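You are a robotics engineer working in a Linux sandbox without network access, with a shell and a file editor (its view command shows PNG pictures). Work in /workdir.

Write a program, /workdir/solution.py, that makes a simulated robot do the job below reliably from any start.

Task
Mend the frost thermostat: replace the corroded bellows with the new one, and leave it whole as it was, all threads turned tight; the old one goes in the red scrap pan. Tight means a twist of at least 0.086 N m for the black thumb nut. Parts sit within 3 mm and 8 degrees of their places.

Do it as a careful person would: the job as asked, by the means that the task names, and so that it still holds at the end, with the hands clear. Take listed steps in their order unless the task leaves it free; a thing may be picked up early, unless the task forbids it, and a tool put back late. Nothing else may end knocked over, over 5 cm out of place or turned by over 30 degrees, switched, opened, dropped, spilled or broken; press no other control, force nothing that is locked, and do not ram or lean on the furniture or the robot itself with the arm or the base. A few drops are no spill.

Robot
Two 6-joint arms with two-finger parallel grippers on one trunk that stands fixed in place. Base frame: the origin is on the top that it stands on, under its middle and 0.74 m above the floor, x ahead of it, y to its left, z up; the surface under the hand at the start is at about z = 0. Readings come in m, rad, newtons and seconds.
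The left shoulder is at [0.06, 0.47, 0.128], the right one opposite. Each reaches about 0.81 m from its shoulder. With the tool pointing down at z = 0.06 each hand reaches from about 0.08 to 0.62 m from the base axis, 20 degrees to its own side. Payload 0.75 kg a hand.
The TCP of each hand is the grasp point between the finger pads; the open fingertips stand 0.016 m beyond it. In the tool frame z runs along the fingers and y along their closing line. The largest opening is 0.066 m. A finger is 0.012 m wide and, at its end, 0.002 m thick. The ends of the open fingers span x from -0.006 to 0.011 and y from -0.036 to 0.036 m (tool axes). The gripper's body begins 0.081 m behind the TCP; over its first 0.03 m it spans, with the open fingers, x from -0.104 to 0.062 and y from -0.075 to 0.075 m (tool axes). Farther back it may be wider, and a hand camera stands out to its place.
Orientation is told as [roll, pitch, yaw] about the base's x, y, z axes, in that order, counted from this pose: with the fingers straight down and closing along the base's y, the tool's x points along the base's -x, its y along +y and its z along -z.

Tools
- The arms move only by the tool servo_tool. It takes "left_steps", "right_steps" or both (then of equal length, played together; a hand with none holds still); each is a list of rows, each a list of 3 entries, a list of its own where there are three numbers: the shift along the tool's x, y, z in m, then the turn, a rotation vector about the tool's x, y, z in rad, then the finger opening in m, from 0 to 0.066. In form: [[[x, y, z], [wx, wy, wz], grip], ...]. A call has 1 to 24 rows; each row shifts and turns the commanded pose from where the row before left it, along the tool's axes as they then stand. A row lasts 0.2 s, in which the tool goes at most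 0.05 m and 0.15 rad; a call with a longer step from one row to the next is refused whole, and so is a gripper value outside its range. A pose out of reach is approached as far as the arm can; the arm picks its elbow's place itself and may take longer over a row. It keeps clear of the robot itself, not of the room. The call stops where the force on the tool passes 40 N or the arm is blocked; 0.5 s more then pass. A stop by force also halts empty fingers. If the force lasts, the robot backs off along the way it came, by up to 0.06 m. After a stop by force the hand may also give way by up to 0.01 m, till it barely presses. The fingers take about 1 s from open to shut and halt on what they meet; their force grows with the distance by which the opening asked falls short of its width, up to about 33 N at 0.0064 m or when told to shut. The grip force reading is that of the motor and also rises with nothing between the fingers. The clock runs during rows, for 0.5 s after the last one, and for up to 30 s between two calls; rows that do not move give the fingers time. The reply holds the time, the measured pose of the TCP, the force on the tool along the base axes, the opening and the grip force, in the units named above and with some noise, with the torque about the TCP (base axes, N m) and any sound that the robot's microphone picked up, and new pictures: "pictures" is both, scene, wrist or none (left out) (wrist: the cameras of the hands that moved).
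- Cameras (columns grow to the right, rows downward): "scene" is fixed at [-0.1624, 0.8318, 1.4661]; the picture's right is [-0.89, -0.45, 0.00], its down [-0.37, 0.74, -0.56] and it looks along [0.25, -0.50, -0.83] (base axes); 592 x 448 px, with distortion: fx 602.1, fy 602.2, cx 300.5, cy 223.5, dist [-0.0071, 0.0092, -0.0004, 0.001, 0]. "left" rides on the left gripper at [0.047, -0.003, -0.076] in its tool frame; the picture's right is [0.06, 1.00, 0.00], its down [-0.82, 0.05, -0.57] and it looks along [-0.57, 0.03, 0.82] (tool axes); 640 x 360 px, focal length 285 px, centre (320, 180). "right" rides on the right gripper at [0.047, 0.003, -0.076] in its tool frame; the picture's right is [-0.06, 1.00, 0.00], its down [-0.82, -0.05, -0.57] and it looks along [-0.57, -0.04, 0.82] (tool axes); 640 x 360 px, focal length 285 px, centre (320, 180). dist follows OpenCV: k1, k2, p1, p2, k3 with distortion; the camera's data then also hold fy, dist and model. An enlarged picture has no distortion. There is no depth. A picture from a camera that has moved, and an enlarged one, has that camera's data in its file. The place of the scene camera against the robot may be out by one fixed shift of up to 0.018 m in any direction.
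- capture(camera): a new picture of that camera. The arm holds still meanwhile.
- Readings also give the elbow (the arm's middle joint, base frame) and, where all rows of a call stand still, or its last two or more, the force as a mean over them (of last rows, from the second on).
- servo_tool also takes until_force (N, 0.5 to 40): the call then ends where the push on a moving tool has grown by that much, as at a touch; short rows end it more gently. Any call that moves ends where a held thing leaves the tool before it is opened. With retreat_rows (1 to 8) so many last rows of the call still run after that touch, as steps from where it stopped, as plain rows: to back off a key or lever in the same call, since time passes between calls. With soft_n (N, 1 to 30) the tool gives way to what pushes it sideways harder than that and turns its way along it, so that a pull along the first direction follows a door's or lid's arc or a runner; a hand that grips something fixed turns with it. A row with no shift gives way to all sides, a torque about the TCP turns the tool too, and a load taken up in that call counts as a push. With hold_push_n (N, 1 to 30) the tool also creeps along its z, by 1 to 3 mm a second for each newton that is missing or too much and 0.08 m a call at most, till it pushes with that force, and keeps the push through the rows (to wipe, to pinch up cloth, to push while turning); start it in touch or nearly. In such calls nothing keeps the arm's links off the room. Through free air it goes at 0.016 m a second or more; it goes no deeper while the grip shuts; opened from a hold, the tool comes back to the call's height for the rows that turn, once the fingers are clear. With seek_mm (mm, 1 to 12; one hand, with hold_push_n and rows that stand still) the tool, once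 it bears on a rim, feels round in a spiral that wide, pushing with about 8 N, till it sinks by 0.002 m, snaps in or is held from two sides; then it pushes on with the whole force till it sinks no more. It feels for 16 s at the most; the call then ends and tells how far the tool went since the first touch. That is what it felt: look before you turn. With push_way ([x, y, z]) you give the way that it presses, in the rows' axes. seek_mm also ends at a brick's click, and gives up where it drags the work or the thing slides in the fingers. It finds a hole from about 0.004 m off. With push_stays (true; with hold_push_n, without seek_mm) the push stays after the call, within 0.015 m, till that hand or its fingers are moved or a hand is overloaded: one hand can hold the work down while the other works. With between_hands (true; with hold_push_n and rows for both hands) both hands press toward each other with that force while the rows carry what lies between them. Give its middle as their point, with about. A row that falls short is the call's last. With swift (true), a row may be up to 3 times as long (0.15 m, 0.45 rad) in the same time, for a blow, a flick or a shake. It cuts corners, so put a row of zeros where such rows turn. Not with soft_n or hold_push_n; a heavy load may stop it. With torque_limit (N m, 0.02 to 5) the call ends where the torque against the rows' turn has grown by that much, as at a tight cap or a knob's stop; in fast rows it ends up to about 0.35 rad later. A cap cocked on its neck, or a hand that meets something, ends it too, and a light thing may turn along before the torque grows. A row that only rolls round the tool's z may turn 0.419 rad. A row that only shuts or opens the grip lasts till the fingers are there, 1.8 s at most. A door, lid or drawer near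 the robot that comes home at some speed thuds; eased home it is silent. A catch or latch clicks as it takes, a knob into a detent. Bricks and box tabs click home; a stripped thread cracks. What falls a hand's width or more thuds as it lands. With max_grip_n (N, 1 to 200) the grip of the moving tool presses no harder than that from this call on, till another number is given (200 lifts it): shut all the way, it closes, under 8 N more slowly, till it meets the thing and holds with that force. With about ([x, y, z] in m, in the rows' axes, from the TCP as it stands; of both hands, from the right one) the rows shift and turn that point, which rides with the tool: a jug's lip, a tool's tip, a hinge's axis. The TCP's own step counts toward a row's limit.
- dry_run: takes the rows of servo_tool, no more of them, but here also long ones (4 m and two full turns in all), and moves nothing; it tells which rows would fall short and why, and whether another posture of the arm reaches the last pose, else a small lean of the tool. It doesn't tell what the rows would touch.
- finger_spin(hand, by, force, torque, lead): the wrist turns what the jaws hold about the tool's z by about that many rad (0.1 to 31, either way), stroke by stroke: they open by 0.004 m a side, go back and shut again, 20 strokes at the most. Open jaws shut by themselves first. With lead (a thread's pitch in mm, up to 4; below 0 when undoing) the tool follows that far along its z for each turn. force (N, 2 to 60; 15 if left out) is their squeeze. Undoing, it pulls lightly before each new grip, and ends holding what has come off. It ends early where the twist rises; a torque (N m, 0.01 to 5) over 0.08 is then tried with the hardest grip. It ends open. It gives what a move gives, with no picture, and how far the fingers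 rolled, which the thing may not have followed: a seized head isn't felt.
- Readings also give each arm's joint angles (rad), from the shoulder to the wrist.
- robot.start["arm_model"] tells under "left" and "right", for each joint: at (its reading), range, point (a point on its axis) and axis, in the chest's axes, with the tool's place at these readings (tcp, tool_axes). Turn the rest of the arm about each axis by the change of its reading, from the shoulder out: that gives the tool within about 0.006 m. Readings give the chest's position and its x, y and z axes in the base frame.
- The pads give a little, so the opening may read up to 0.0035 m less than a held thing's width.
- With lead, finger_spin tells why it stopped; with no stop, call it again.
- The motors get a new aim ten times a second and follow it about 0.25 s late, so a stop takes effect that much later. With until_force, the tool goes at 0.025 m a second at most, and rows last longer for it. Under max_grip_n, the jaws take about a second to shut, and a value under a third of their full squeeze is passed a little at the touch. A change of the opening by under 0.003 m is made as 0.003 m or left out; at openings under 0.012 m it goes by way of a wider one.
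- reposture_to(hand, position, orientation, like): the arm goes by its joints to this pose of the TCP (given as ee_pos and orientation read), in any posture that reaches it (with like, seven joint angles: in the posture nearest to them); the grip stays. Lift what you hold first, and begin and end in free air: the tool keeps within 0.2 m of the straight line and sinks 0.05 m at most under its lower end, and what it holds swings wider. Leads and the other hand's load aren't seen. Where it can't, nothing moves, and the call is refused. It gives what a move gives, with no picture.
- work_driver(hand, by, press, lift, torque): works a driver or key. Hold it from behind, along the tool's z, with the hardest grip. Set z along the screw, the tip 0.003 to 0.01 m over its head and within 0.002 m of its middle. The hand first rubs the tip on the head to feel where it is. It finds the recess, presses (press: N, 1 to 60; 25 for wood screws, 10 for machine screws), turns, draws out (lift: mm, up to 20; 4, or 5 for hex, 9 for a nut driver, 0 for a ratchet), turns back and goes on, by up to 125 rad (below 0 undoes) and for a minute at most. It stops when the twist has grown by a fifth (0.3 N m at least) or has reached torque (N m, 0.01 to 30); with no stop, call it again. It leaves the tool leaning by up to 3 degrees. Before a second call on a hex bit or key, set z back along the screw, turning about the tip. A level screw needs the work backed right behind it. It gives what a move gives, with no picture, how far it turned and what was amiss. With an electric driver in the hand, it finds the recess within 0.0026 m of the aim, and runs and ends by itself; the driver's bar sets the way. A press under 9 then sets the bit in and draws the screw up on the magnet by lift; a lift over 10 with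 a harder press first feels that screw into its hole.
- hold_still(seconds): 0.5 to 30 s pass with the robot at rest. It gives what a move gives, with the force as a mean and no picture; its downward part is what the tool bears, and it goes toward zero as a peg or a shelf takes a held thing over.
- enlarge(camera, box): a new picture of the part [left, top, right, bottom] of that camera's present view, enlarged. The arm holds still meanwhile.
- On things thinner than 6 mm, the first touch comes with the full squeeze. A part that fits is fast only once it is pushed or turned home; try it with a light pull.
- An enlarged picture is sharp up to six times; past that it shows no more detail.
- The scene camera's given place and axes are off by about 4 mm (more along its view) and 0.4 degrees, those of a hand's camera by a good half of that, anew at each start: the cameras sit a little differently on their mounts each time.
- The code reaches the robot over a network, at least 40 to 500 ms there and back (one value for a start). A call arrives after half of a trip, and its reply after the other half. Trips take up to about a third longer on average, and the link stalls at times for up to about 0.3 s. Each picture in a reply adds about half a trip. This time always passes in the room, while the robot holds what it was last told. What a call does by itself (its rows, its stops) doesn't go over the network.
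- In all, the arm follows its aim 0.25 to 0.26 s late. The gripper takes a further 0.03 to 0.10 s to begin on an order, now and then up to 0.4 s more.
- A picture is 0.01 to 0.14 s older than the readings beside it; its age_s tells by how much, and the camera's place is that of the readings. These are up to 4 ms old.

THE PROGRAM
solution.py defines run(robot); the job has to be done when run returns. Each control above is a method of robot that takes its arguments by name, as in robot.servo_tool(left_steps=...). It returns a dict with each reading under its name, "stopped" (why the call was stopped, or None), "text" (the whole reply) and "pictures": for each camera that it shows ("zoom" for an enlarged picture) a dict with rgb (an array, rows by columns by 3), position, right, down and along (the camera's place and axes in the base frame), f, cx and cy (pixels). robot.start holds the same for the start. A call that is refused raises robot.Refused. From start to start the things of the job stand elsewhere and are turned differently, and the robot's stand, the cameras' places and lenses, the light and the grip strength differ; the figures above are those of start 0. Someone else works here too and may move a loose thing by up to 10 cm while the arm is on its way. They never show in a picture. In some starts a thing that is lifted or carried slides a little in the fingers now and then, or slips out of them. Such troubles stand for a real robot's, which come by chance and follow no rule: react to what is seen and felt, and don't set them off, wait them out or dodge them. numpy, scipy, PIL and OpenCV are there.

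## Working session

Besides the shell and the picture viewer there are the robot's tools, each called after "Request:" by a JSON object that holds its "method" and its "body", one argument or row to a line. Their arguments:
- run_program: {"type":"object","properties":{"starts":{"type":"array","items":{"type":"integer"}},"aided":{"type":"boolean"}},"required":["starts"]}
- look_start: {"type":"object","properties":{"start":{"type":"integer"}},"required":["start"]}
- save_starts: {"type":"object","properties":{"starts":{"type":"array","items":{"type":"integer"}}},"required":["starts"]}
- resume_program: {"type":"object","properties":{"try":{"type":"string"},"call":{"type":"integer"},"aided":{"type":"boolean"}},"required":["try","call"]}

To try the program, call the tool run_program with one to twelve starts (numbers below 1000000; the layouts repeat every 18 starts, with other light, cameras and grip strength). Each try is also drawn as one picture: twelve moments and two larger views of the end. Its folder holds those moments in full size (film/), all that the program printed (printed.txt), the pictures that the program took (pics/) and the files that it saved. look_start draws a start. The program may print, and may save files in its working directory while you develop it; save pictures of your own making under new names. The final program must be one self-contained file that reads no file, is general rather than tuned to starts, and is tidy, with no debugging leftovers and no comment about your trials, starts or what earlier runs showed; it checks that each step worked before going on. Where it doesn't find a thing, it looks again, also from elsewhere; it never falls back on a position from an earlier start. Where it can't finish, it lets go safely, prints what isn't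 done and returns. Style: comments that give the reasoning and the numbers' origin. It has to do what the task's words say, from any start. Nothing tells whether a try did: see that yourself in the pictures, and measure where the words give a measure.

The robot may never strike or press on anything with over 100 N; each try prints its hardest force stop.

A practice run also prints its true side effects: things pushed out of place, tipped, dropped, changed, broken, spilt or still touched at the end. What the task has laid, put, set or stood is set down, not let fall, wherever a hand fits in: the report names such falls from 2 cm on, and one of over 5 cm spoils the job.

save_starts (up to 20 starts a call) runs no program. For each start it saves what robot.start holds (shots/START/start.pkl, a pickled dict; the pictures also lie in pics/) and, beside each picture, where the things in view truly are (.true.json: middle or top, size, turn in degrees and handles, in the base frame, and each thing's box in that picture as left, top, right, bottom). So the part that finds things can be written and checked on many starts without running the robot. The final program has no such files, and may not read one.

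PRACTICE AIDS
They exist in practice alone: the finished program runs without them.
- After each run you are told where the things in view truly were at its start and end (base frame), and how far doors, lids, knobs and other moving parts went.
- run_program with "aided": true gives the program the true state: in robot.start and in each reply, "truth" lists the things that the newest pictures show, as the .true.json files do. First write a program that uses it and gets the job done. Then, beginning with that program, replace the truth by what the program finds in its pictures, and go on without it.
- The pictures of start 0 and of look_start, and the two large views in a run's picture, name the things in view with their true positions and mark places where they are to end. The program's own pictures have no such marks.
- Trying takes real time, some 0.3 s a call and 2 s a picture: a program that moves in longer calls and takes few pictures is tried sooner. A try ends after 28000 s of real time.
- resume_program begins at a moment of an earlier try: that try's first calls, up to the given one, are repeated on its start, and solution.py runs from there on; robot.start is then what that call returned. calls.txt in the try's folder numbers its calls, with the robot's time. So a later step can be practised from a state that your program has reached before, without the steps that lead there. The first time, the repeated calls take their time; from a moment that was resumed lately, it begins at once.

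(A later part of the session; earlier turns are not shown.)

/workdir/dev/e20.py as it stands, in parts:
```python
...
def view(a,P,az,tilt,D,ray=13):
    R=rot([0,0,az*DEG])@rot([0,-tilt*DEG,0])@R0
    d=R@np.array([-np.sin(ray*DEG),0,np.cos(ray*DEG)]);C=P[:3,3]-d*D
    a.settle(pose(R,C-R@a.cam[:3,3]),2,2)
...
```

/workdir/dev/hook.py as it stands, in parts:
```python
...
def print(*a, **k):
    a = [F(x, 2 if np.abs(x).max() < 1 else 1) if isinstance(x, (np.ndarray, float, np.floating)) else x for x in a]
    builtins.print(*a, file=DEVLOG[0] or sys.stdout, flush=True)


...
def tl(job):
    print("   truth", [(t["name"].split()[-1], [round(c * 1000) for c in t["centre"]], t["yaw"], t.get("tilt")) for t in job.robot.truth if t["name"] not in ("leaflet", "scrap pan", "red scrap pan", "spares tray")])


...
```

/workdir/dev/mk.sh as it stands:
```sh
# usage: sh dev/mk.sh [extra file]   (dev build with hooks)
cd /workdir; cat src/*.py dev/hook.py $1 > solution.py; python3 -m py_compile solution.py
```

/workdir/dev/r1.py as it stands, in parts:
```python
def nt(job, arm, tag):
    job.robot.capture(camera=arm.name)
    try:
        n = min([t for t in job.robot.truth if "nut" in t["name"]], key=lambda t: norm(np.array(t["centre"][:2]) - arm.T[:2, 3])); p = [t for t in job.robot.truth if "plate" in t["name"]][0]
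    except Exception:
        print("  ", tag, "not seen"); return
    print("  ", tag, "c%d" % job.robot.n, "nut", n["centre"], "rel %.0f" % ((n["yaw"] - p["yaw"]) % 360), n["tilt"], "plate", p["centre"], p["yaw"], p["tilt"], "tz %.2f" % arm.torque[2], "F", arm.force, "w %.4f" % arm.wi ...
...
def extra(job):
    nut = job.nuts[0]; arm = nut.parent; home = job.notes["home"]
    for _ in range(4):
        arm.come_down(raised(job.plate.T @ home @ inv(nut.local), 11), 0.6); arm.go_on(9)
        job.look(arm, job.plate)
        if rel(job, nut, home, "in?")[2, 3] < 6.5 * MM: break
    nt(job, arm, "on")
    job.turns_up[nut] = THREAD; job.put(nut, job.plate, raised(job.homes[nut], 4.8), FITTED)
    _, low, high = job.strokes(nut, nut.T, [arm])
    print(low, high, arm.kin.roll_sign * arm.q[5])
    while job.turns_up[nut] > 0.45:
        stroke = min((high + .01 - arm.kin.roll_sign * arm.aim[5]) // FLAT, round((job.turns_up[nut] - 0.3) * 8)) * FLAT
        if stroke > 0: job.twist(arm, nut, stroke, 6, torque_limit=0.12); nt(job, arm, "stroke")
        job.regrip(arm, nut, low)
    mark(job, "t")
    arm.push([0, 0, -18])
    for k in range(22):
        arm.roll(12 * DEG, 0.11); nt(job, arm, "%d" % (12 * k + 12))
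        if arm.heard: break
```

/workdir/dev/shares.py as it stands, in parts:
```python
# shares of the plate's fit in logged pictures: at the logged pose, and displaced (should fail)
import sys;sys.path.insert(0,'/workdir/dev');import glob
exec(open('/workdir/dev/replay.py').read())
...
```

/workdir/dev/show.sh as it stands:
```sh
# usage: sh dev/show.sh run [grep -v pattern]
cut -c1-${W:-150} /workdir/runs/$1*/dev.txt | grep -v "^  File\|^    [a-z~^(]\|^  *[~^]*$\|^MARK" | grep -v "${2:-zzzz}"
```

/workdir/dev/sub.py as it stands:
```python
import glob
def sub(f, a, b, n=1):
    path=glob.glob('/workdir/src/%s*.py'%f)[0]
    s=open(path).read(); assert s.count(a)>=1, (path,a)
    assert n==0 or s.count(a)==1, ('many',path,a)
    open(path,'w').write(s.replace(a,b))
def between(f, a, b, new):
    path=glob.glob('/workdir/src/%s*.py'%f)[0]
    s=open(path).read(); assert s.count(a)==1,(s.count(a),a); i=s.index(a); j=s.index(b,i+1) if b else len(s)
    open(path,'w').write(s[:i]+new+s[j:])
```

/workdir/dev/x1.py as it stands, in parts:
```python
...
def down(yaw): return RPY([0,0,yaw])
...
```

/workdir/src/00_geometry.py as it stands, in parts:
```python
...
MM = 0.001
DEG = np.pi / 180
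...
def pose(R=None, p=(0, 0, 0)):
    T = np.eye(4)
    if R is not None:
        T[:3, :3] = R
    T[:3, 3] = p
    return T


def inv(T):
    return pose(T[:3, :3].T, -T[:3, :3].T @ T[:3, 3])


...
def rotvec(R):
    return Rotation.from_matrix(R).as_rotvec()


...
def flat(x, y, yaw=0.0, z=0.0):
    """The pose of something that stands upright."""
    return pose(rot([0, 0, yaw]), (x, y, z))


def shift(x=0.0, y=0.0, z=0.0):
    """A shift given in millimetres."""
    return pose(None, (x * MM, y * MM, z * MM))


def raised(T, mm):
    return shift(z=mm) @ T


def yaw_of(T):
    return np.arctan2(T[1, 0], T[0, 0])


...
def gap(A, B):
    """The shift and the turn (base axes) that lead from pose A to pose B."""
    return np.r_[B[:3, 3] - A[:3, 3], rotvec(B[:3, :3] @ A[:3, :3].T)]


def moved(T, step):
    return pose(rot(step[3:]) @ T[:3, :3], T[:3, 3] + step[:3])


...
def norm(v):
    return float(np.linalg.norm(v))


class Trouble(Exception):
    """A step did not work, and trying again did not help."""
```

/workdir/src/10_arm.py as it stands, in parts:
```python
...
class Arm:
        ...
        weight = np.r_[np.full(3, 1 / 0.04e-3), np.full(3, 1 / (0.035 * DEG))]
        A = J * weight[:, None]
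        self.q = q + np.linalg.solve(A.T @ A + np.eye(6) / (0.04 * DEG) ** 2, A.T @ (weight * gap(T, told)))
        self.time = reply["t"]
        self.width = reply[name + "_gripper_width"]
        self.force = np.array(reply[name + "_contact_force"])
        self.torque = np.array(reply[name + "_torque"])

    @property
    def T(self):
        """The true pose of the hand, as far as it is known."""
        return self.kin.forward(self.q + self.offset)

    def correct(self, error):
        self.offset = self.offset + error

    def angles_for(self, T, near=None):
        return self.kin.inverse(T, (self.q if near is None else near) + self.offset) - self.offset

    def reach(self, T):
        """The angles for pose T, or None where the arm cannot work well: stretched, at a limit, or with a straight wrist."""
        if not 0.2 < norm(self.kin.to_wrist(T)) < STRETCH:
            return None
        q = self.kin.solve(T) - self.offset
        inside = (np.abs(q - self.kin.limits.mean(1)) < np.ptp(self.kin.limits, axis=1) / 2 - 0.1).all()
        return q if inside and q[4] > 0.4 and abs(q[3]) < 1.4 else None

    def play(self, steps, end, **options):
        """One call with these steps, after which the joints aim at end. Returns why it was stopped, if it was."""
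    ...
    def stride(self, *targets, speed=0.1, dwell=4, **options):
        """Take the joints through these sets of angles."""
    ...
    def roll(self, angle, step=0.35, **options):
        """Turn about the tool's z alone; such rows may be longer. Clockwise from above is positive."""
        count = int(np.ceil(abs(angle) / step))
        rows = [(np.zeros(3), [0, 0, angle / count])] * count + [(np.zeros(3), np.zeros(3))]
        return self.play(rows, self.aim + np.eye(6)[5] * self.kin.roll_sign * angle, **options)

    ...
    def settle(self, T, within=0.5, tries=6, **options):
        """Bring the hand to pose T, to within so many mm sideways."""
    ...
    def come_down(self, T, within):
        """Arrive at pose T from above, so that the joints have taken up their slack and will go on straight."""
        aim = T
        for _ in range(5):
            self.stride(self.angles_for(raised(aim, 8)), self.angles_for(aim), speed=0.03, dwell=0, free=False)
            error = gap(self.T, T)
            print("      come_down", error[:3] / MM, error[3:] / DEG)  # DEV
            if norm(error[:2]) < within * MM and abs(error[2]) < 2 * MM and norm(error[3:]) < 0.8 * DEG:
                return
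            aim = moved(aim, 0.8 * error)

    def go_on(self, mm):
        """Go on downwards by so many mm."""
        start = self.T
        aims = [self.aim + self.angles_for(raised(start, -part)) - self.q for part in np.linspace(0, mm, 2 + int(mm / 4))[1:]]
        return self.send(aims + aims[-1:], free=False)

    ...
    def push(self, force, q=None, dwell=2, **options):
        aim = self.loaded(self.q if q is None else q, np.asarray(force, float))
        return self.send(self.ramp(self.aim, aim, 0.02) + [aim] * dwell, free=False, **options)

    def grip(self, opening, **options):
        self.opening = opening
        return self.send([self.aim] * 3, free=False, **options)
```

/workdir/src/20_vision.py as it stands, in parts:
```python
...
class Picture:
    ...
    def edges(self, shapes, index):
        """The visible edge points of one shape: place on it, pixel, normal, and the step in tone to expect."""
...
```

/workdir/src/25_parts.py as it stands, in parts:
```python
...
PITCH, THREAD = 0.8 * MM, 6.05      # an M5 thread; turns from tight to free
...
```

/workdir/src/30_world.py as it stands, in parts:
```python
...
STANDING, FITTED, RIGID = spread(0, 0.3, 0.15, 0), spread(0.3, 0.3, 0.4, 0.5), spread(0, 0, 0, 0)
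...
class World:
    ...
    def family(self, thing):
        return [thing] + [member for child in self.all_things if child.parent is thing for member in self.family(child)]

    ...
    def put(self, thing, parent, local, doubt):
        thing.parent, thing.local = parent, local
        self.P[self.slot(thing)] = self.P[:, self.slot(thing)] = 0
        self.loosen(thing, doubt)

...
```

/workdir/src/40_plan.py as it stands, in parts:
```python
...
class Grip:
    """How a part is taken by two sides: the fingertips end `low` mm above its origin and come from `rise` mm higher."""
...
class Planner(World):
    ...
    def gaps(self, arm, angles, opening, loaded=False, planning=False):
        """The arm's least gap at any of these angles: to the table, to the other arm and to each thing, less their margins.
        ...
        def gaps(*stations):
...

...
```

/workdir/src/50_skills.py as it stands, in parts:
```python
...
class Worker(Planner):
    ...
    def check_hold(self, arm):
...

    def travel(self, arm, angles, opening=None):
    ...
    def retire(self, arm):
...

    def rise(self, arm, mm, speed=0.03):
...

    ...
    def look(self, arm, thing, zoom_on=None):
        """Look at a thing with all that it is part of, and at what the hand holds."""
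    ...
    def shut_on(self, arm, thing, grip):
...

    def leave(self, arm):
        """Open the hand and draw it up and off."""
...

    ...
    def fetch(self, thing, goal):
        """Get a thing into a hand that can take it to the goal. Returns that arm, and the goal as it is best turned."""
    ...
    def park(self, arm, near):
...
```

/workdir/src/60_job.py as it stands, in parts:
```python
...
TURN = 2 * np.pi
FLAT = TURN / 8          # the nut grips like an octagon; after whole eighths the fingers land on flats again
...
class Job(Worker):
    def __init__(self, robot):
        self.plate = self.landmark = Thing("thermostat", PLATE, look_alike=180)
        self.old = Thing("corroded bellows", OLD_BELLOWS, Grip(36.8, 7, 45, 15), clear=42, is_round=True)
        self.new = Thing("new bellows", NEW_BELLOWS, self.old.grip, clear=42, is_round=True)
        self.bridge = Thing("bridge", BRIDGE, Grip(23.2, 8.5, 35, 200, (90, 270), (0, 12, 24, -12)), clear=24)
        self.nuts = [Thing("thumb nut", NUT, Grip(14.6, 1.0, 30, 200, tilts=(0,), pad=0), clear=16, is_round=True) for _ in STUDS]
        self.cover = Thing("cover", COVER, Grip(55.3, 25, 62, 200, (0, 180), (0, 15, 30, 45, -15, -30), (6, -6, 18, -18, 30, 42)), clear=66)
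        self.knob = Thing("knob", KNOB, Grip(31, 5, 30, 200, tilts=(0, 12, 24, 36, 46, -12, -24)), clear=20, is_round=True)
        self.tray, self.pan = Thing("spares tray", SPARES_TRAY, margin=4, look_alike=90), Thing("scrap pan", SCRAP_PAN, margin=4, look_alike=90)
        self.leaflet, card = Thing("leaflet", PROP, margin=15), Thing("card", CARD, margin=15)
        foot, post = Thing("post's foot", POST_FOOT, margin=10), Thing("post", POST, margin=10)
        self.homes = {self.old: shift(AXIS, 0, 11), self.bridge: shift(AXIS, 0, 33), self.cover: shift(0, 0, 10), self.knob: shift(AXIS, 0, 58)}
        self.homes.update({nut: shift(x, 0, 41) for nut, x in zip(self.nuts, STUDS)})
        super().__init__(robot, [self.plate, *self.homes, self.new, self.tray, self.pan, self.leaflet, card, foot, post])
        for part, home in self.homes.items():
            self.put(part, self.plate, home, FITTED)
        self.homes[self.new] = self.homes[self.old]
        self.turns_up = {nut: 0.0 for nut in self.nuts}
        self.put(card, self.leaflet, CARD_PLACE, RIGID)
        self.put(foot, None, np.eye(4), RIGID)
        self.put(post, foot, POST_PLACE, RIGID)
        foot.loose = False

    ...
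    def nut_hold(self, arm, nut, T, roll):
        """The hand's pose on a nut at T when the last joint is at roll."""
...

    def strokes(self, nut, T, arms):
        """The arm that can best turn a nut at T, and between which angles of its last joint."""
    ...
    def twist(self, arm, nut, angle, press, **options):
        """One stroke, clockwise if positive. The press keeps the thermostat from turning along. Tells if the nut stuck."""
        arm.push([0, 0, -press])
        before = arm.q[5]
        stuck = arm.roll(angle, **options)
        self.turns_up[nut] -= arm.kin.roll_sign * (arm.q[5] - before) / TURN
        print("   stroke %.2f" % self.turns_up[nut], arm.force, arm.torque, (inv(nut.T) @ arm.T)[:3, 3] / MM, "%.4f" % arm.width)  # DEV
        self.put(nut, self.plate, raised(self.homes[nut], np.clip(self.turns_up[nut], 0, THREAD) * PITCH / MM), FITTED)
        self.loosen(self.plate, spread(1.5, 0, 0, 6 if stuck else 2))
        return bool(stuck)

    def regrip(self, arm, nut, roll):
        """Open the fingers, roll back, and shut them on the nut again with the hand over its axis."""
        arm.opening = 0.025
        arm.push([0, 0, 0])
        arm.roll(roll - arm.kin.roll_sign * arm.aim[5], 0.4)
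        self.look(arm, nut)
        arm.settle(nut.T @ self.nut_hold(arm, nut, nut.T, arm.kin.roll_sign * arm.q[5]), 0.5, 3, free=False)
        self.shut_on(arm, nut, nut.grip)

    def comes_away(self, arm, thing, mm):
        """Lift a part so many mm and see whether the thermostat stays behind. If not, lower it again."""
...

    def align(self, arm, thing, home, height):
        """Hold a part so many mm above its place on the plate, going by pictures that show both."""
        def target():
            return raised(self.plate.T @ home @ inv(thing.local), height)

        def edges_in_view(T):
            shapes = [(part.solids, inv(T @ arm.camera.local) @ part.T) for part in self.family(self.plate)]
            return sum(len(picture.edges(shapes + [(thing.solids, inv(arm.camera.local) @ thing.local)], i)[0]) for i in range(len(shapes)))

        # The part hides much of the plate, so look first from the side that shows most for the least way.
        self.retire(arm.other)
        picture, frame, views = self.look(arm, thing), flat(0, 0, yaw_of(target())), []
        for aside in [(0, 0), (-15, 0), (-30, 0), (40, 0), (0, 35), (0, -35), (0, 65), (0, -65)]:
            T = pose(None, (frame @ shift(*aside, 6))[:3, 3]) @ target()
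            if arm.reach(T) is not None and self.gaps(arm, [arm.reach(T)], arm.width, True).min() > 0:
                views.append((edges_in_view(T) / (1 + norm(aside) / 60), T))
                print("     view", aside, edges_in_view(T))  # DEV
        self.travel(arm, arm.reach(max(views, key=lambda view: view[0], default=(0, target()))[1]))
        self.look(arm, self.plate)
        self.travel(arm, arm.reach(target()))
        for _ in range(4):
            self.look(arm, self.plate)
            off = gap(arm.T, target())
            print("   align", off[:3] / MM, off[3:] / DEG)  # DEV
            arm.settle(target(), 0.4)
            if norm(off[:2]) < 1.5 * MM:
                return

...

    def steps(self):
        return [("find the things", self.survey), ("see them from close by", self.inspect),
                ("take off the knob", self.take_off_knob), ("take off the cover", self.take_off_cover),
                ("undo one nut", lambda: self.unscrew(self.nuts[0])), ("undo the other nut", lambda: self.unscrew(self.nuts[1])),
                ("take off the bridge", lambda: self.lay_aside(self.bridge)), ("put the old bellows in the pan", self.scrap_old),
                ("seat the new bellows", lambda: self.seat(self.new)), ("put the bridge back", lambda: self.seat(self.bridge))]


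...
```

```bash
cd /workdir && W=170 sh dev/show.sh 049 "view\|^  p"; grep MARK runs/049*/dev.txt
```

```text
      come_down -0.5,-0.7,-2.2 -0.13,0.23,0.03
      come_down -0.48,0.07,0.21 -0.17,0.15,-0.10
   in? c428 -0.9,-0.7,7.2 -0.57,0.10,0.20 F 2.9,4.1,17.7
      come_down -0.3,-0.2,-2.3 -0.09,0.16,0.21
      come_down -0.35,-0.55,0.34 -0.36,0.16,0.29
      come_down 0.1,-0.6,-1.4 -0.08,0.03,-0.23
   in? c433 0.9,0.3,5.6 -0.20,-0.13,0.36 F 1.8,4.7,14.6
   on c434 nut [0.239, -0.079, 0.051] rel 67 0 plate [0.247, -0.108, 0.025] -74.0 0 tz 0.00 F 1.8,4.7,14.6 w 0.0138
-2.7 2.7 -0.67
   stroke 5.55 1.1,2.8,8.8 -0.14,0.30,0.01 0.7,-1.3,16.7 0.0138
   stroke c437 nut [0.239, -0.08, 0.05] rel 247 0 plate [0.247, -0.109, 0.025] -74.0 0 tz 0.01 F 1.1,2.8,8.8 w 0.0138
   stroke 4.80 0.8,1.7,10.0 -0.05,0.08,0.03 0.9,-0.6,16.9 0.0146
   stroke c445 nut [0.239, -0.081, 0.05] rel 336 0 plate [0.247, -0.11, 0.025] -74.0 0 tz 0.03 F 0.8,1.7,10.0 w 0.0146
   stroke 3.93 1.5,0.8,9.1 -0.09,0.18,0.03 0.4,-0.6,16.2 0.0146
   stroke c453 nut [0.239, -0.081, 0.049] rel 21 0 plate [0.247, -0.11, 0.025] -75.0 0 tz 0.03 F 1.5,0.8,9.1 w 0.0146
   stroke 3.05 0.7,2.3,8.5 0.00,0.09,0.05 -1.0,-0.8,16.7 0.0146
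   stroke c462 nut [0.238, -0.081, 0.048] rel 63 0 plate [0.246, -0.11, 0.025] -74.0 0 tz 0.05 F 0.7,2.3,8.5 w 0.0146
   stroke 2.18 -2.9,-5.3,6.3 0.43,-0.08,-0.02 -0.1,-0.7,16.6 0.0139
   stroke c471 nut [0.237, -0.082, 0.048] rel 100 0 plate [0.245, -0.111, 0.025] -74.0 0 tz -0.02 F -2.9,-5.3,6.3 w 0.0139
   stroke 1.43 1.2,4.5,14.4 -0.35,0.16,0.03 0.4,-1.2,17.3 0.0138
   stroke c481 nut [0.237, -0.083, 0.047] rel 187 0 plate [0.245, -0.112, 0.025] -75.0 0 tz 0.03 F 1.2,4.5,14.4 w 0.0138
   stroke 0.68 -1.4,-1.9,6.8 0.24,0.01,0.00 -1.0,-0.1,17.7 0.0138
   stroke c491 nut [0.237, -0.082, 0.046] rel 277 0 plate [0.245, -0.111, 0.025] -75.0 0 tz 0.00 F -1.4,-1.9,6.8 w 0.0138
   stroke 0.30 0.4,0.3,13.9 -0.17,0.28,-0.04 0.7,0.0,18.0 0.0138
   stroke c501 nut [0.237, -0.082, 0.046] rel 141 0 plate [0.245, -0.111, 0.025] -75.0 0 tz -0.04 F 0.4,0.3,13.9 w 0.0138
   12 c509 nut [0.237, -0.082, 0.046] rel 129 0 plate [0.245, -0.111, 0.024] -75.0 0 tz -0.01 F 1.2,1.2,23.4 w 0.0138
   24 c511 nut [0.237, -0.082, 0.046] rel 117 0 plate [0.245, -0.111, 0.024] -75.0 0 tz 0.02 F -1.6,-5.4,21.5 w 0.0138
   36 c513 nut [0.237, -0.082, 0.046] rel 105 0 plate [0.245, -0.111, 0.024] -75.0 0 tz -0.02 F 2.0,1.1,22.5 w 0.0138
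   48 c515 nut [0.237, -0.082, 0.046] rel 93 0 plate [0.245, -0.111, 0.024] -75.0 0 tz 0.07 F -3.3,-7.4,17.0 w 0.0138
   60 c517 nut [0.237, -0.082, 0.046] rel 81 0 plate [0.245, -0.111, 0.024] -75.0 0 tz 0.06 F 1.0,0.0,20.9 w 0.0138
   72 c519 nut [0.237, -0.082, 0.046] rel 70 0 plate [0.245, -0.111, 0.024] -75.0 0 tz 0.11 F 1.9,1.1,22.6 w 0.0138
   84 c521 nut [0.237, -0.082, 0.046] rel 62 0 plate [0.245, -0.111, 0.024] -75.0 0 tz 0.21 F -0.5,-3.1,21.7 w 0.0139
   96 c523 nut [0.237, -0.082, 0.046] rel 57 0 plate [0.245, -0.111, 0.024] -75.0 0 tz 0.29 F 2.4,0.3,21.0 w 0.0144
   108 c525 nut [0.237, -0.082, 0.046] rel 46 0 plate [0.245, -0.111, 0.024] -75.0 0 tz 0.15 F -1.0,-3.3,21.1 w 0.0145
   120 c527 nut [0.237, -0.082, 0.046] rel 34 0 plate [0.245, -0.111, 0.024] -75.0 0 tz 0.17 F 1.4,2.7,24.0 w 0.0145
   132 c529 nut [0.237, -0.081, 0.046] rel 22 0 plate [0.245, -0.111, 0.024] -75.0 0 tz 0.20 F 0.3,-0.1,21.8 w 0.0145
   144 c531 nut [0.237, -0.081, 0.046] rel 11 0 plate [0.245, -0.11, 0.024] -75.0 0 tz 0.27 F 2.3,3.6,21.1 w 0.0145
   156 c533 nut [0.237, -0.081, 0.046] rel 359 0 plate [0.245, -0.11, 0.024] -76.0 0 tz 0.24 F -0.9,-1.4,19.8 w 0.0145
   168 c535 nut [0.237, -0.081, 0.046] rel 348 0 plate [0.245, -0.11, 0.024] -76.0 0 tz 0.25 F -0.3,-1.6,20.5 w 0.0145
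   180 c537 nut [0.237, -0.081, 0.046] rel 336 0 plate [0.245, -0.11, 0.024] -76.0 0 tz 0.30 F 0.5,-0.5,20.0 w 0.0145
   192 c539 nut [0.237, -0.081, 0.046] rel 324 0 plate [0.244, -0.111, 0.024] -76.0 0 tz 0.20 F 1.4,3.9,21.7 w 0.0145
   204 c541 nut [0.237, -0.082, 0.046] rel 312 0 plate [0.244, -0.111, 0.024] -76.0 0 tz 0.26 F 0.3,-0.8,19.4 w 0.0145
   216 c543 nut [0.237, -0.082, 0.046] rel 301 0 plate [0.244, -0.111, 0.024] -77.0 0 tz 0.32 F 0.5,1.1,19.7 w 0.0145
   228 c545 nut [0.237, -0.082, 0.046] rel 296 0 plate [0.244, -0.111, 0.024] -77.0 0 tz 0.27 F -3.1,-5.2,16.1 w 0.0146
   240 c547 nut [0.237, -0.082, 0.046] rel 296 0 plate [0.244, -0.111, 0.024] -77.0 0 tz 0.09 F -2.6,0.7,16.9 w 0.0137
   252 c549 nut [0.237, -0.082, 0.046] rel 295 0 plate [0.244, -0.111, 0.024] -77.0 0 tz 0.05 F -2.4,0.3,16.8 w 0.0130
   264 c551 nut [0.237, -0.084, 0.046] rel 294 0 plate [0.241, -0.114, 0.024] -82.0 0 tz 0.24 F -2.9,-3.5,16.6 w 0.0130
END calls 551 pictures 10 real 221
MARK 0 call 424 t 846.1
MARK t call 506 t 991.5
```

```bash
cd /workdir && cat dev/nt.py - > dev/r1.py <<'E'
RESUME, FIRST, LAST = ("049_start13", "t"), 0, 0
def curve(job, arm, step, n):
    out = []
    for k in range(n):
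        arm.roll(step * DEG, 0.11)
        out.append("%.0f:%.2f/%.1f/%.1f" % (step * (k + 1), arm.torque[2], (arm.aim[5] - arm.q[5]) * arm.kin.roll_sign / DEG, arm.width / MM))
        if k % 5 == 4: print("   ", " ".join(out)); out = []; nt(job, arm, "")
def extra(job):
    nut = job.nuts[0]; arm = job.arms[1]
    arm.grip(0.025)
    arm.settle(raised(nut.T @ job.nut_hold(arm, nut, nut.T, arm.kin.roll_sign * arm.q[5]), 3), 0.4, 4, free=False)
    job.shut_on(arm, nut, nut.grip)
    arm.push([0, 0, -10])
    arm.roll(40 * DEG); nt(job, arm, "start")
    curve(job, arm, 8, 20)
    print((inv(nut.T) @ arm.T)[:3, 3] / MM)
    curve(job, arm, -8, 20)
E
sh dev/mk.sh dev/r1.py
```

```text
(no output)
```

Request:
{"method": "resume_program", "body": {
  "try": "049_start13",
  "call": 506,
  "aided": true
}}

```text
start 13: the program ran to its end; ended at 1061 s after 58 calls; force stops 0; side effects: fr bridge is still touched; picture: runs/050_start13/film.png
truly, at the start (base frame, m): thermostat wall plate middle [0.26, -0.099, 0.025], turned -76.0 degrees; new bellows middle [0.159, 0.18, 0.015], turned -76.0 degrees; vented cover middle [0.26, -0.099, 0.034], turned -76.0 degrees; temperature knob middle [0.262, -0.107, 0.067], turned -76.0 degrees; red scrap pan top [0.24, -0.32, 0.004], turned -90.0 degrees; scrap pan middle [0.24, -0.32, 0.015], turned -90.0 degrees; leaflet middle [0.477, -0.041, 0.133], turned -85.0 degrees
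truly, at the end (base frame, m): thermostat wall plate middle [0.238, -0.099, 0.025], turned -97.0 degrees; new bellows middle [0.237, -0.107, 0.022], turned -19.0 degrees; switch bridge middle [0.237, -0.107, 0.05], turned -97.0 degrees; black thumb nut middle [0.241, -0.07, 0.046], turned -44.0 degrees; black thumb nut middle [0.308, -0.191, 0.005], turned -75.0 degrees; vented cover middle [0.253, 0.038, 0.024], turned -166.0 degrees; temperature knob middle [0.17, -0.107, 0.01], turned -77.0 degrees; corroded bellows middle [0.243, -0.318, 0.015], turned -90.0 degrees; red scrap pan top [0.24, -0.32, 0.004], turned -90.0 degrees; leaflet middle [0.477, -0.041, 0.133], turned -85.0 degrees; scrap pan middle [0.24, -0.32, 0.015], turned -90.0 degrees; spares tray middle [0.159, 0.18, 0.012], turned -76.0 degrees
```

```bash
cd /workdir && W=170 sh dev/show.sh 050 "view\|^  p"
```

```text
   start c516 nut [0.237, -0.083, 0.046] rel 101 0 plate [0.245, -0.111, 0.024] -75.0 0 tz 0.02 F 1.1,2.9,18.7 w 0.0138
    8:0.04/0.0/13.8 16:0.05/0.0/13.8 24:0.05/0.1/13.8 32:0.14/0.3/13.8 40:0.26/0.8/13.8
    48:0.28/1.1/13.9 56:0.22/1.0/13.9 64:0.27/0.9/13.8 72:0.31/1.1/13.9 80:0.19/1.0/14.3
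   [533] servo_tool stopped in row 3 (right hand): the held thing left the tool; the commanded pose is now the measured one | stopped in row 3 (right hand): the held thin
    88:0.25/0.4/14.6 96:0.06/-0.3/14.2 104:0.14/0.5/13.6 112:0.13/0.2/13.6 120:-0.04/0.0/0.0
    128:-0.02/0.2/0.0 136:0.00/0.2/0.0 144:-0.01/0.2/0.0 152:-0.01/0.2/0.0 160:0.00/0.0/0.0
1.6,-3.5,15.1
    -8:-0.03/-0.1/0.0 -16:-0.08/-0.3/0.0 -24:-0.06/-0.2/0.0 -32:0.00/-0.3/0.0 -40:-0.07/-0.5/0.0
    -48:-0.05/-0.3/0.0 -56:-0.09/-0.4/0.0 -64:-0.01/-0.4/0.0 -72:-0.01/-0.5/0.0 -80:-0.07/-0.7/0.0
    -88:-0.07/-0.4/0.0 -96:-0.06/-0.2/0.0 -104:-0.02/-0.2/0.0 -112:-0.03/-0.3/0.0 -120:-0.02/-0.3/0.0
    -128:-0.06/-0.4/0.0 -136:-0.07/-0.2/0.0 -144:-0.03/-0.1/0.0 -152:-0.04/-0.6/0.0 -160:-0.01/-0.2/0.0
END calls 564 pictures 0 real 54
```

```bash
cd /workdir
python3 - <<'E'
import sys; sys.path.insert(0,'/workdir/dev')
from sub import *
sub('10',"for _ in range(5):\n            self.stride(self.angles_for(raised(aim, 8))","for _ in range(4):\n            self.stride(self.angles_for(raised(aim, 8))")
sub('10',"aim = moved(aim, 0.8 * error)","aim = moved(aim, 0.6 * error)")
sub('60',"Grip(14.6, 1.0, 30","Grip(14.2, 2.2, 30")
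between('60',"    def align(self","    def steps(self",'''    def align(self, arm, thing, home):
        """Bring a part over its place on the plate, going by pictures that show both."""
        def target():
            return raised(self.plate.T @ home @ inv(thing.local), thing.clear)

        def edges_in_view(T):
            shapes = [(part.solids, inv(T @ arm.camera.local) @ part.T) for part in self.family(self.plate)]
            return sum(len(picture.edges(shapes + [(thing.solids, inv(arm.camera.local) @ thing.local)], i)[0]) for i in range(len(shapes)))

        # The part hides much of the plate, so look first from the side that shows most for the least way.
        self.retire(arm.other)
        picture, frame, views = self.look(arm, thing), flat(0, 0, yaw_of(target())), []
        for aside in [(0, 0), (-15, 0), (-30, 0), (40, 0), (0, 35), (0, -35), (0, 65), (0, -65)]:
            T = pose(None, (frame @ shift(*aside))[:3, 3]) @ target()
            if arm.reach(T) is not None and self.gaps(arm, [arm.reach(T)], arm.width, True).min() > 0:
                views.append((edges_in_view(T) / (1 + norm(aside) / 60), T))
                print("     view", aside, edges_in_view(T))  # DEV
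        self.travel(arm, arm.reach(max(views, key=lambda view: view[0], default=(0, target()))[1]))
        self.look(arm, self.plate)
        if norm(gap(arm.T, target())[:2]) > 8 * MM:
            self.travel(arm, arm.reach(target()))
        arm.settle(target(), 1.0, 3)
        self.look(arm, self.plate)

    def above(self, thing):
        """How many mm a part is above its place."""
        return (inv(self.plate.T) @ thing.T - self.homes[thing])[2, 3] / MM

    def insert(self, thing, entry):
        """Start a part on its studs, seat or spindle, which it meets `entry` mm above its place. Returns the arm and that place."""
        arm, goal = self.fetch(thing, self.plate.T @ self.homes[thing])
        home = inv(self.plate.T) @ goal
        self.align(arm, thing, home)
        for miss in range(9):
            # The holes leave about 1.3 mm of play. After a miss, try a little further out each time, all round.
            aside = flat(0, 0, 2.4 * miss) @ shift(0.2 * miss) @ flat(0, 0, -2.4 * miss)
            arm.come_down(raised(self.plate.T @ home @ aside @ inv(thing.local), entry + 3), 0.6)
            arm.go_on(self.above(thing) - entry + 6)
            self.check_hold(arm)
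            self.look(arm, self.plate)
            print("   insert", (inv(self.plate.T @ home) @ thing.T)[:3, 3] / MM, rotvec((inv(self.plate.T @ home) @ thing.T)[:3, :3]) / DEG, "F", arm.force)  # DEV
            if self.above(thing) < entry - 1.5:
                return arm, home
            self.rise(arm, 5)
        self.rise(arm, thing.clear - self.above(thing))
        self.park(arm, self.middle)
        raise Trouble("the %s does not go on" % thing.name)

    def seat(self, thing, entry):
        arm, home = self.insert(thing, entry)
        arm.go_on(self.above(thing) + 4)
        print("   seated", self.above(thing), arm.force)  # DEV
        self.put(thing, self.plate, home, FITTED)
        self.leave(arm)
        self.look(arm, thing)

    def screw_on(self, nut):
        while nut.parent is not self.plate:
            arm, _ = self.insert(nut, 8)
            self.turns_up[nut] = THREAD
            _, low, high = self.strokes(nut, nut.T, [arm])
            self.put(nut, self.plate, inv(self.plate.T) @ nut.T, FITTED)
            self.twist(arm, nut, (high - arm.roll_angle) // FLAT * FLAT, 6, torque_limit=0.12)
            self.comes_away(arm, nut, 10)
        arm, low, high = self.strokes(nut, nut.T, self.arms)
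        stops = 0
        while stops < 2:
            if self.turns_up[nut] < -1:
                raise Trouble("the %s does not get tight" % nut.name)
            if stops == 0 and (self.turns_up[nut] > 0.3 or arm.roll_angle > high - FLAT):
                self.regrip(arm, nut, low)
            if self.turns_up[nut] > 0.3:
                stroke = min(high - low, np.ceil((self.turns_up[nut] - 0.3) * TURN / FLAT) * FLAT)
                if self.twist(arm, nut, stroke, 6, torque_limit=0.12):
                    raise Trouble("the %s sticks" % nut.name)
            else:
                stops = stops + 1 if self.twist(arm, nut, FLAT * 0.9, 12, step=1.8 * DEG, torque_limit=0.14) else 0
        self.put(nut, self.plate, self.homes[nut], FITTED)
        self.leave(arm)
        self.look(arm, nut)

    def press_on(self, thing, entry):
        arm, home = self.insert(thing, entry)
        arm.go_on(self.above(thing) + 2)
        angles, arm.heard = arm.q, []
        for force in range(6, 33, 5):
            stopped = arm.push([0, 0, -force], angles)
            print("   press", force, self.above(thing), arm.force, arm.heard)  # DEV
            if arm.heard or stopped:
                break
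        self.put(thing, self.plate, home, FITTED)
        self.leave(arm)
        self.look(arm, thing)

''')
sub('60','''("seat the new bellows", lambda: self.seat(self.new)), ("put the bridge back", lambda: self.seat(self.bridge))]''',
'''("seat the new bellows", lambda: self.seat(self.new, 7)), ("put the bridge back", lambda: self.seat(self.bridge, 15)),
                ("screw on one nut", lambda: self.screw_on(self.nuts[0])), ("screw on the other nut", lambda: self.screw_on(self.nuts[1])),
                ("put the cover back", lambda: self.press_on(self.cover, 11)), ("put the knob back", lambda: self.press_on(self.knob, 10))]''')
sub('10',"    def correct(self, error):",'''    @property
    def roll_angle(self):
        """The last joint's angle, counted clockwise as seen from above a hand that points down."""
        return self.kin.roll_sign * self.q[5]

    def correct(self, error):''')
sub('10',"count = int(np.ceil(abs(angle) / step))","count = max(int(np.ceil(abs(angle) / step)), 1)")
sub('60','''        before = arm.q[5]
''','''        before = arm.roll_angle
''')
sub('60',"arm.kin.roll_sign * (arm.q[5] - before) / TURN","(arm.roll_angle - before) / TURN")
sub('60',"arm.roll(roll - arm.kin.roll_sign * arm.aim[5], 0.4)","arm.roll(roll - arm.roll_angle, 0.4)")
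sub('60',"nut.T, arm.kin.roll_sign * arm.q[5])","nut.T, arm.roll_angle)")
E
cat dev/nt.py - > dev/r1.py <<'E'
RESUME, FIRST, LAST = ("048_start13", "10"), 10, 99
_tw = Job.twist
def tw(self, arm, nut, angle, press, **o):
    r = _tw(self, arm, nut, angle, press, **o)
    if self.turns_up[nut] < .4 and angle > 0: nt(self, arm, "")
    return r
Job.twist = tw
def extra(job): tl(job)
E
sh dev/mk.sh dev/r1.py
```

```text
(no output)
```

Request:
{"method": "resume_program", "body": {
  "try": "048_start13",
  "call": 406,
  "aided": true
}}

```text
start 13: the program ran to its end; ended at 1297 s after 255 calls; force stops 0; side effects: none; picture: runs/051_start13/film.png
truly, at the start (base frame, m): thermostat wall plate middle [0.26, -0.099, 0.025], turned -76.0 degrees; new bellows middle [0.159, 0.18, 0.015], turned -76.0 degrees; vented cover middle [0.26, -0.099, 0.034], turned -76.0 degrees; temperature knob middle [0.262, -0.107, 0.067], turned -76.0 degrees; red scrap pan top [0.24, -0.32, 0.004], turned -90.0 degrees; scrap pan middle [0.24, -0.32, 0.015], turned -90.0 degrees; leaflet middle [0.477, -0.041, 0.133], turned -85.0 degrees
truly, at the end (base frame, m): thermostat wall plate middle [0.246, -0.12, 0.025], turned -85.0 degrees; new bellows middle [0.247, -0.128, 0.022], turned -8.0 degrees; switch bridge middle [0.247, -0.128, 0.05], turned -85.0 degrees; black thumb nut middle [0.244, -0.09, 0.046], turned -47.0 degrees; black thumb nut middle [0.251, -0.166, 0.046], turned -25.0 degrees; vented cover middle [0.246, -0.12, 0.034], turned -85.0 degrees; temperature knob middle [0.247, -0.128, 0.067], turned -57.0 degrees; corroded bellows middle [0.243, -0.318, 0.015], turned -90.0 degrees; red scrap pan top [0.24, -0.32, 0.004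], turned -90.0 degrees; scrap pan middle [0.24, -0.32, 0.015], turned -90.0 degrees; leaflet middle [0.477, -0.041, 0.133], turned -85.0 degrees; spares tray middle [0.159, 0.18, 0.012], turned -76.0 degrees
```

```bash
cd /workdir && W=170 sh dev/show.sh 051 "view\|^  p.* 0\.[89]\|come_down"; grep MARK runs/051*/dev.txt
```

```text
STEP 10 screw on one nut real 0
   hover 0.3,2.2,0.8 0.10,-0.16,0.22 0.1,-2.0,0.0,0.3,0.0,0.1
  p2 c416 r thermo 0.71 n=23 d=0.8,0.1,-0.3 0.1 e 4,2,-0 1
   insert 0.8,0.6,5.8 -0.44,-0.08,0.53 F 1.7,2.3,13.5
   stroke 5.55 -0.9,-2.4,8.2 0.32,-0.11,0.08 0.3,0.3,16.6 0.0138
   lift 0.92 0.86 0.34 6.8
   stroke 4.68 -2.0,-3.4,9.7 0.29,-0.13,0.03 -0.6,-0.3,18.6 0.0148
   stroke 3.81 0.1,2.0,10.2 -0.08,-0.12,0.09 -0.1,-0.1,17.9 0.0146
   stroke 2.93 -1.1,-0.6,10.2 0.10,-0.13,0.01 -1.1,0.2,18.3 0.0146
   stroke 2.06 0.1,0.5,12.5 -0.12,-0.03,0.05 -0.2,-0.9,16.7 0.0146
   stroke 1.18 0.4,1.1,13.3 -0.15,0.12,0.05 -0.0,-0.4,16.3 0.0146
   stroke 0.31 0.9,1.4,13.3 -0.18,0.14,-0.02 0.6,0.1,16.8 0.0146
   stroke 0.18 1.5,2.7,16.5 -0.11,0.16,0.04 0.7,0.1,17.9 0.0146
   stroke 0.07 3.3,3.7,19.6 -0.21,0.07,0.14 0.7,-0.1,17.6 0.0146
   stroke -0.04 1.1,3.1,16.5 -0.07,0.10,0.05 1.1,-0.6,14.6 0.0139
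   [506] servo_tool stopped in row 12 (right hand): the torque grew by the amount asked; the commanded pose is now the measured one | stopped in row 12 (right hand): the 
   stroke -0.09 0.3,-1.3,-0.4 0.15,-0.11,-0.20 0.9,-0.9,14.5 0.0139
   [509] servo_tool stopped in row 6 (right hand): the torque grew by the amount asked; the commanded pose is now the measured one | stopped in row 6 (right hand): the to
   stroke -0.11 -1.0,-1.1,0.0 0.14,-0.13,-0.17 0.4,-2.5,14.8 0.0138
STEP 11 screw on the other nut real 174
   hover -2.4,-0.0,-1.6 -0.56,0.17,0.19 0.33,-0.51,0.15,-0.14,0.10,0.85
   insert 0.5,-0.8,4.1 -0.48,0.22,0.01 F 1.1,2.9,12.2
   stroke 5.55 1.4,1.3,7.3 0.10,0.14,0.02 0.7,2.3,19.4 0.0138
   lift 0.91 0.86 -0.78 9.9
   stroke 4.68 3.1,4.5,12.5 -0.25,0.17,0.04 0.1,-1.0,19.2 0.0148
   stroke 3.80 -0.3,-2.1,4.6 0.30,-0.29,0.05 0.9,-1.0,19.4 0.0148
   stroke 2.93 0.4,1.3,5.7 0.05,-0.21,0.06 0.4,-0.8,19.7 0.0148
   stroke 2.06 2.9,2.9,11.0 -0.08,-0.13,0.07 0.8,-0.3,19.0 0.0148
   stroke 1.18 2.4,1.2,9.3 -0.11,-0.05,0.02 0.4,-0.4,20.0 0.0148
   stroke 0.31 0.1,-0.3,8.9 -0.05,-0.05,0.11 0.4,-0.9,18.8 0.0148
   stroke 0.19 2.4,4.7,11.5 -0.06,-0.03,0.06 0.3,-0.6,19.3 0.0148
   stroke 0.08 2.0,1.3,18.3 -0.07,0.16,0.00 0.1,-0.5,19.2 0.0146
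   [602] servo_tool stopped in row 24 (right hand): the torque grew by the amount asked; the commanded pose is now the measured one | stopped in row 24 (right hand): the 
   stroke -0.03 -0.6,0.9,2.6 0.04,-0.11,-0.07 -0.0,-0.7,17.8 0.0138
   [605] servo_tool stopped in row 6 (right hand): the torque grew by the amount asked; the commanded pose is now the measured one | stopped in row 6 (right hand): the to
   stroke -0.06 -0.4,0.0,2.0 0.11,-0.17,-0.01 0.1,-1.0,17.5 0.0139
STEP 12 put the cover back real 342
   hover -3.9,5.5,4.2 0.3,0.2,-1.3 -0.01,-0.31,-0.43,0.34,-0.11,0.23
   hover 0.35,-0.15,-0.20 -0.11,0.16,0.21 -0.11,-0.30,-0.49,0.33,-0.04,-0.05
  p33 c618 r cover 0.67 n=140 d=-0.7,-0.0,-0.4 0.3 e 1,1,-0 0
  p36 c626 r thermo 0.78 n=15 d=0.5,0.1,-0.3 0.1 e 2,2,-0 0
   insert -0.4,0.4,5.7 0.24,0.07,-0.10 F 1.3,2.7,4.6
   press 6 1.9 1.2,3.8,13.9 []
   press 11 1.8 2.2,2.3,16.9 []
   [630] servo_tool None | heard: snap
   press 16 1.1 2.6,2.8,20.6 ['heard: snap']
STEP 13 put the knob back real 375
   hover -3.5,0.9,0.0 -0.08,0.56,0.76 -0.04,-0.20,-0.35,0.52,0.15,-0.31
  p41 c647 r knob 0.60 n=148 d=-0.0,0.1,-0.1 0.1 e 2,1,1 0
  p42 c651 r knob FAIL 0.60 n=152 d=0.0,0.0,0.0 0.0 e 2,2,0 1
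   insert -0.3,2.2,8.2 1.4,-1.4,-0.2 F 1.6,3.1,18.1
   press 6 3.1 -1.1,-1.7,10.7 []
   press 11 3.1 -0.1,-2.4,15.4 []
   press 16 3.0 2.5,3.6,22.2 []
   press 21 2.8 0.0,-2.3,23.6 []
   press 26 2.4 0.4,-0.7,26.0 []
   press 31 2.0 2.6,3.5,30.4 []
   [659] servo_tool None | heard: snap
   truth [('plate', [246, -120, 25], -85.0, 0), ('bellows', [247, -128, 22], -8.0, 0), ('bridge', [247, -128, 50], -85.0, 0), ('nut', [244, -90, 46], -47.0, 0), ('nut', [
END calls 661 pictures 43 real 420
MARK 10 call 407 t 816.4
MARK 11 call 513 t 1023.0
MARK 12 call 609 t 1208.6
MARK 13 call 633 t 1249.7
MARK 14 call 661 t 1296.3
```

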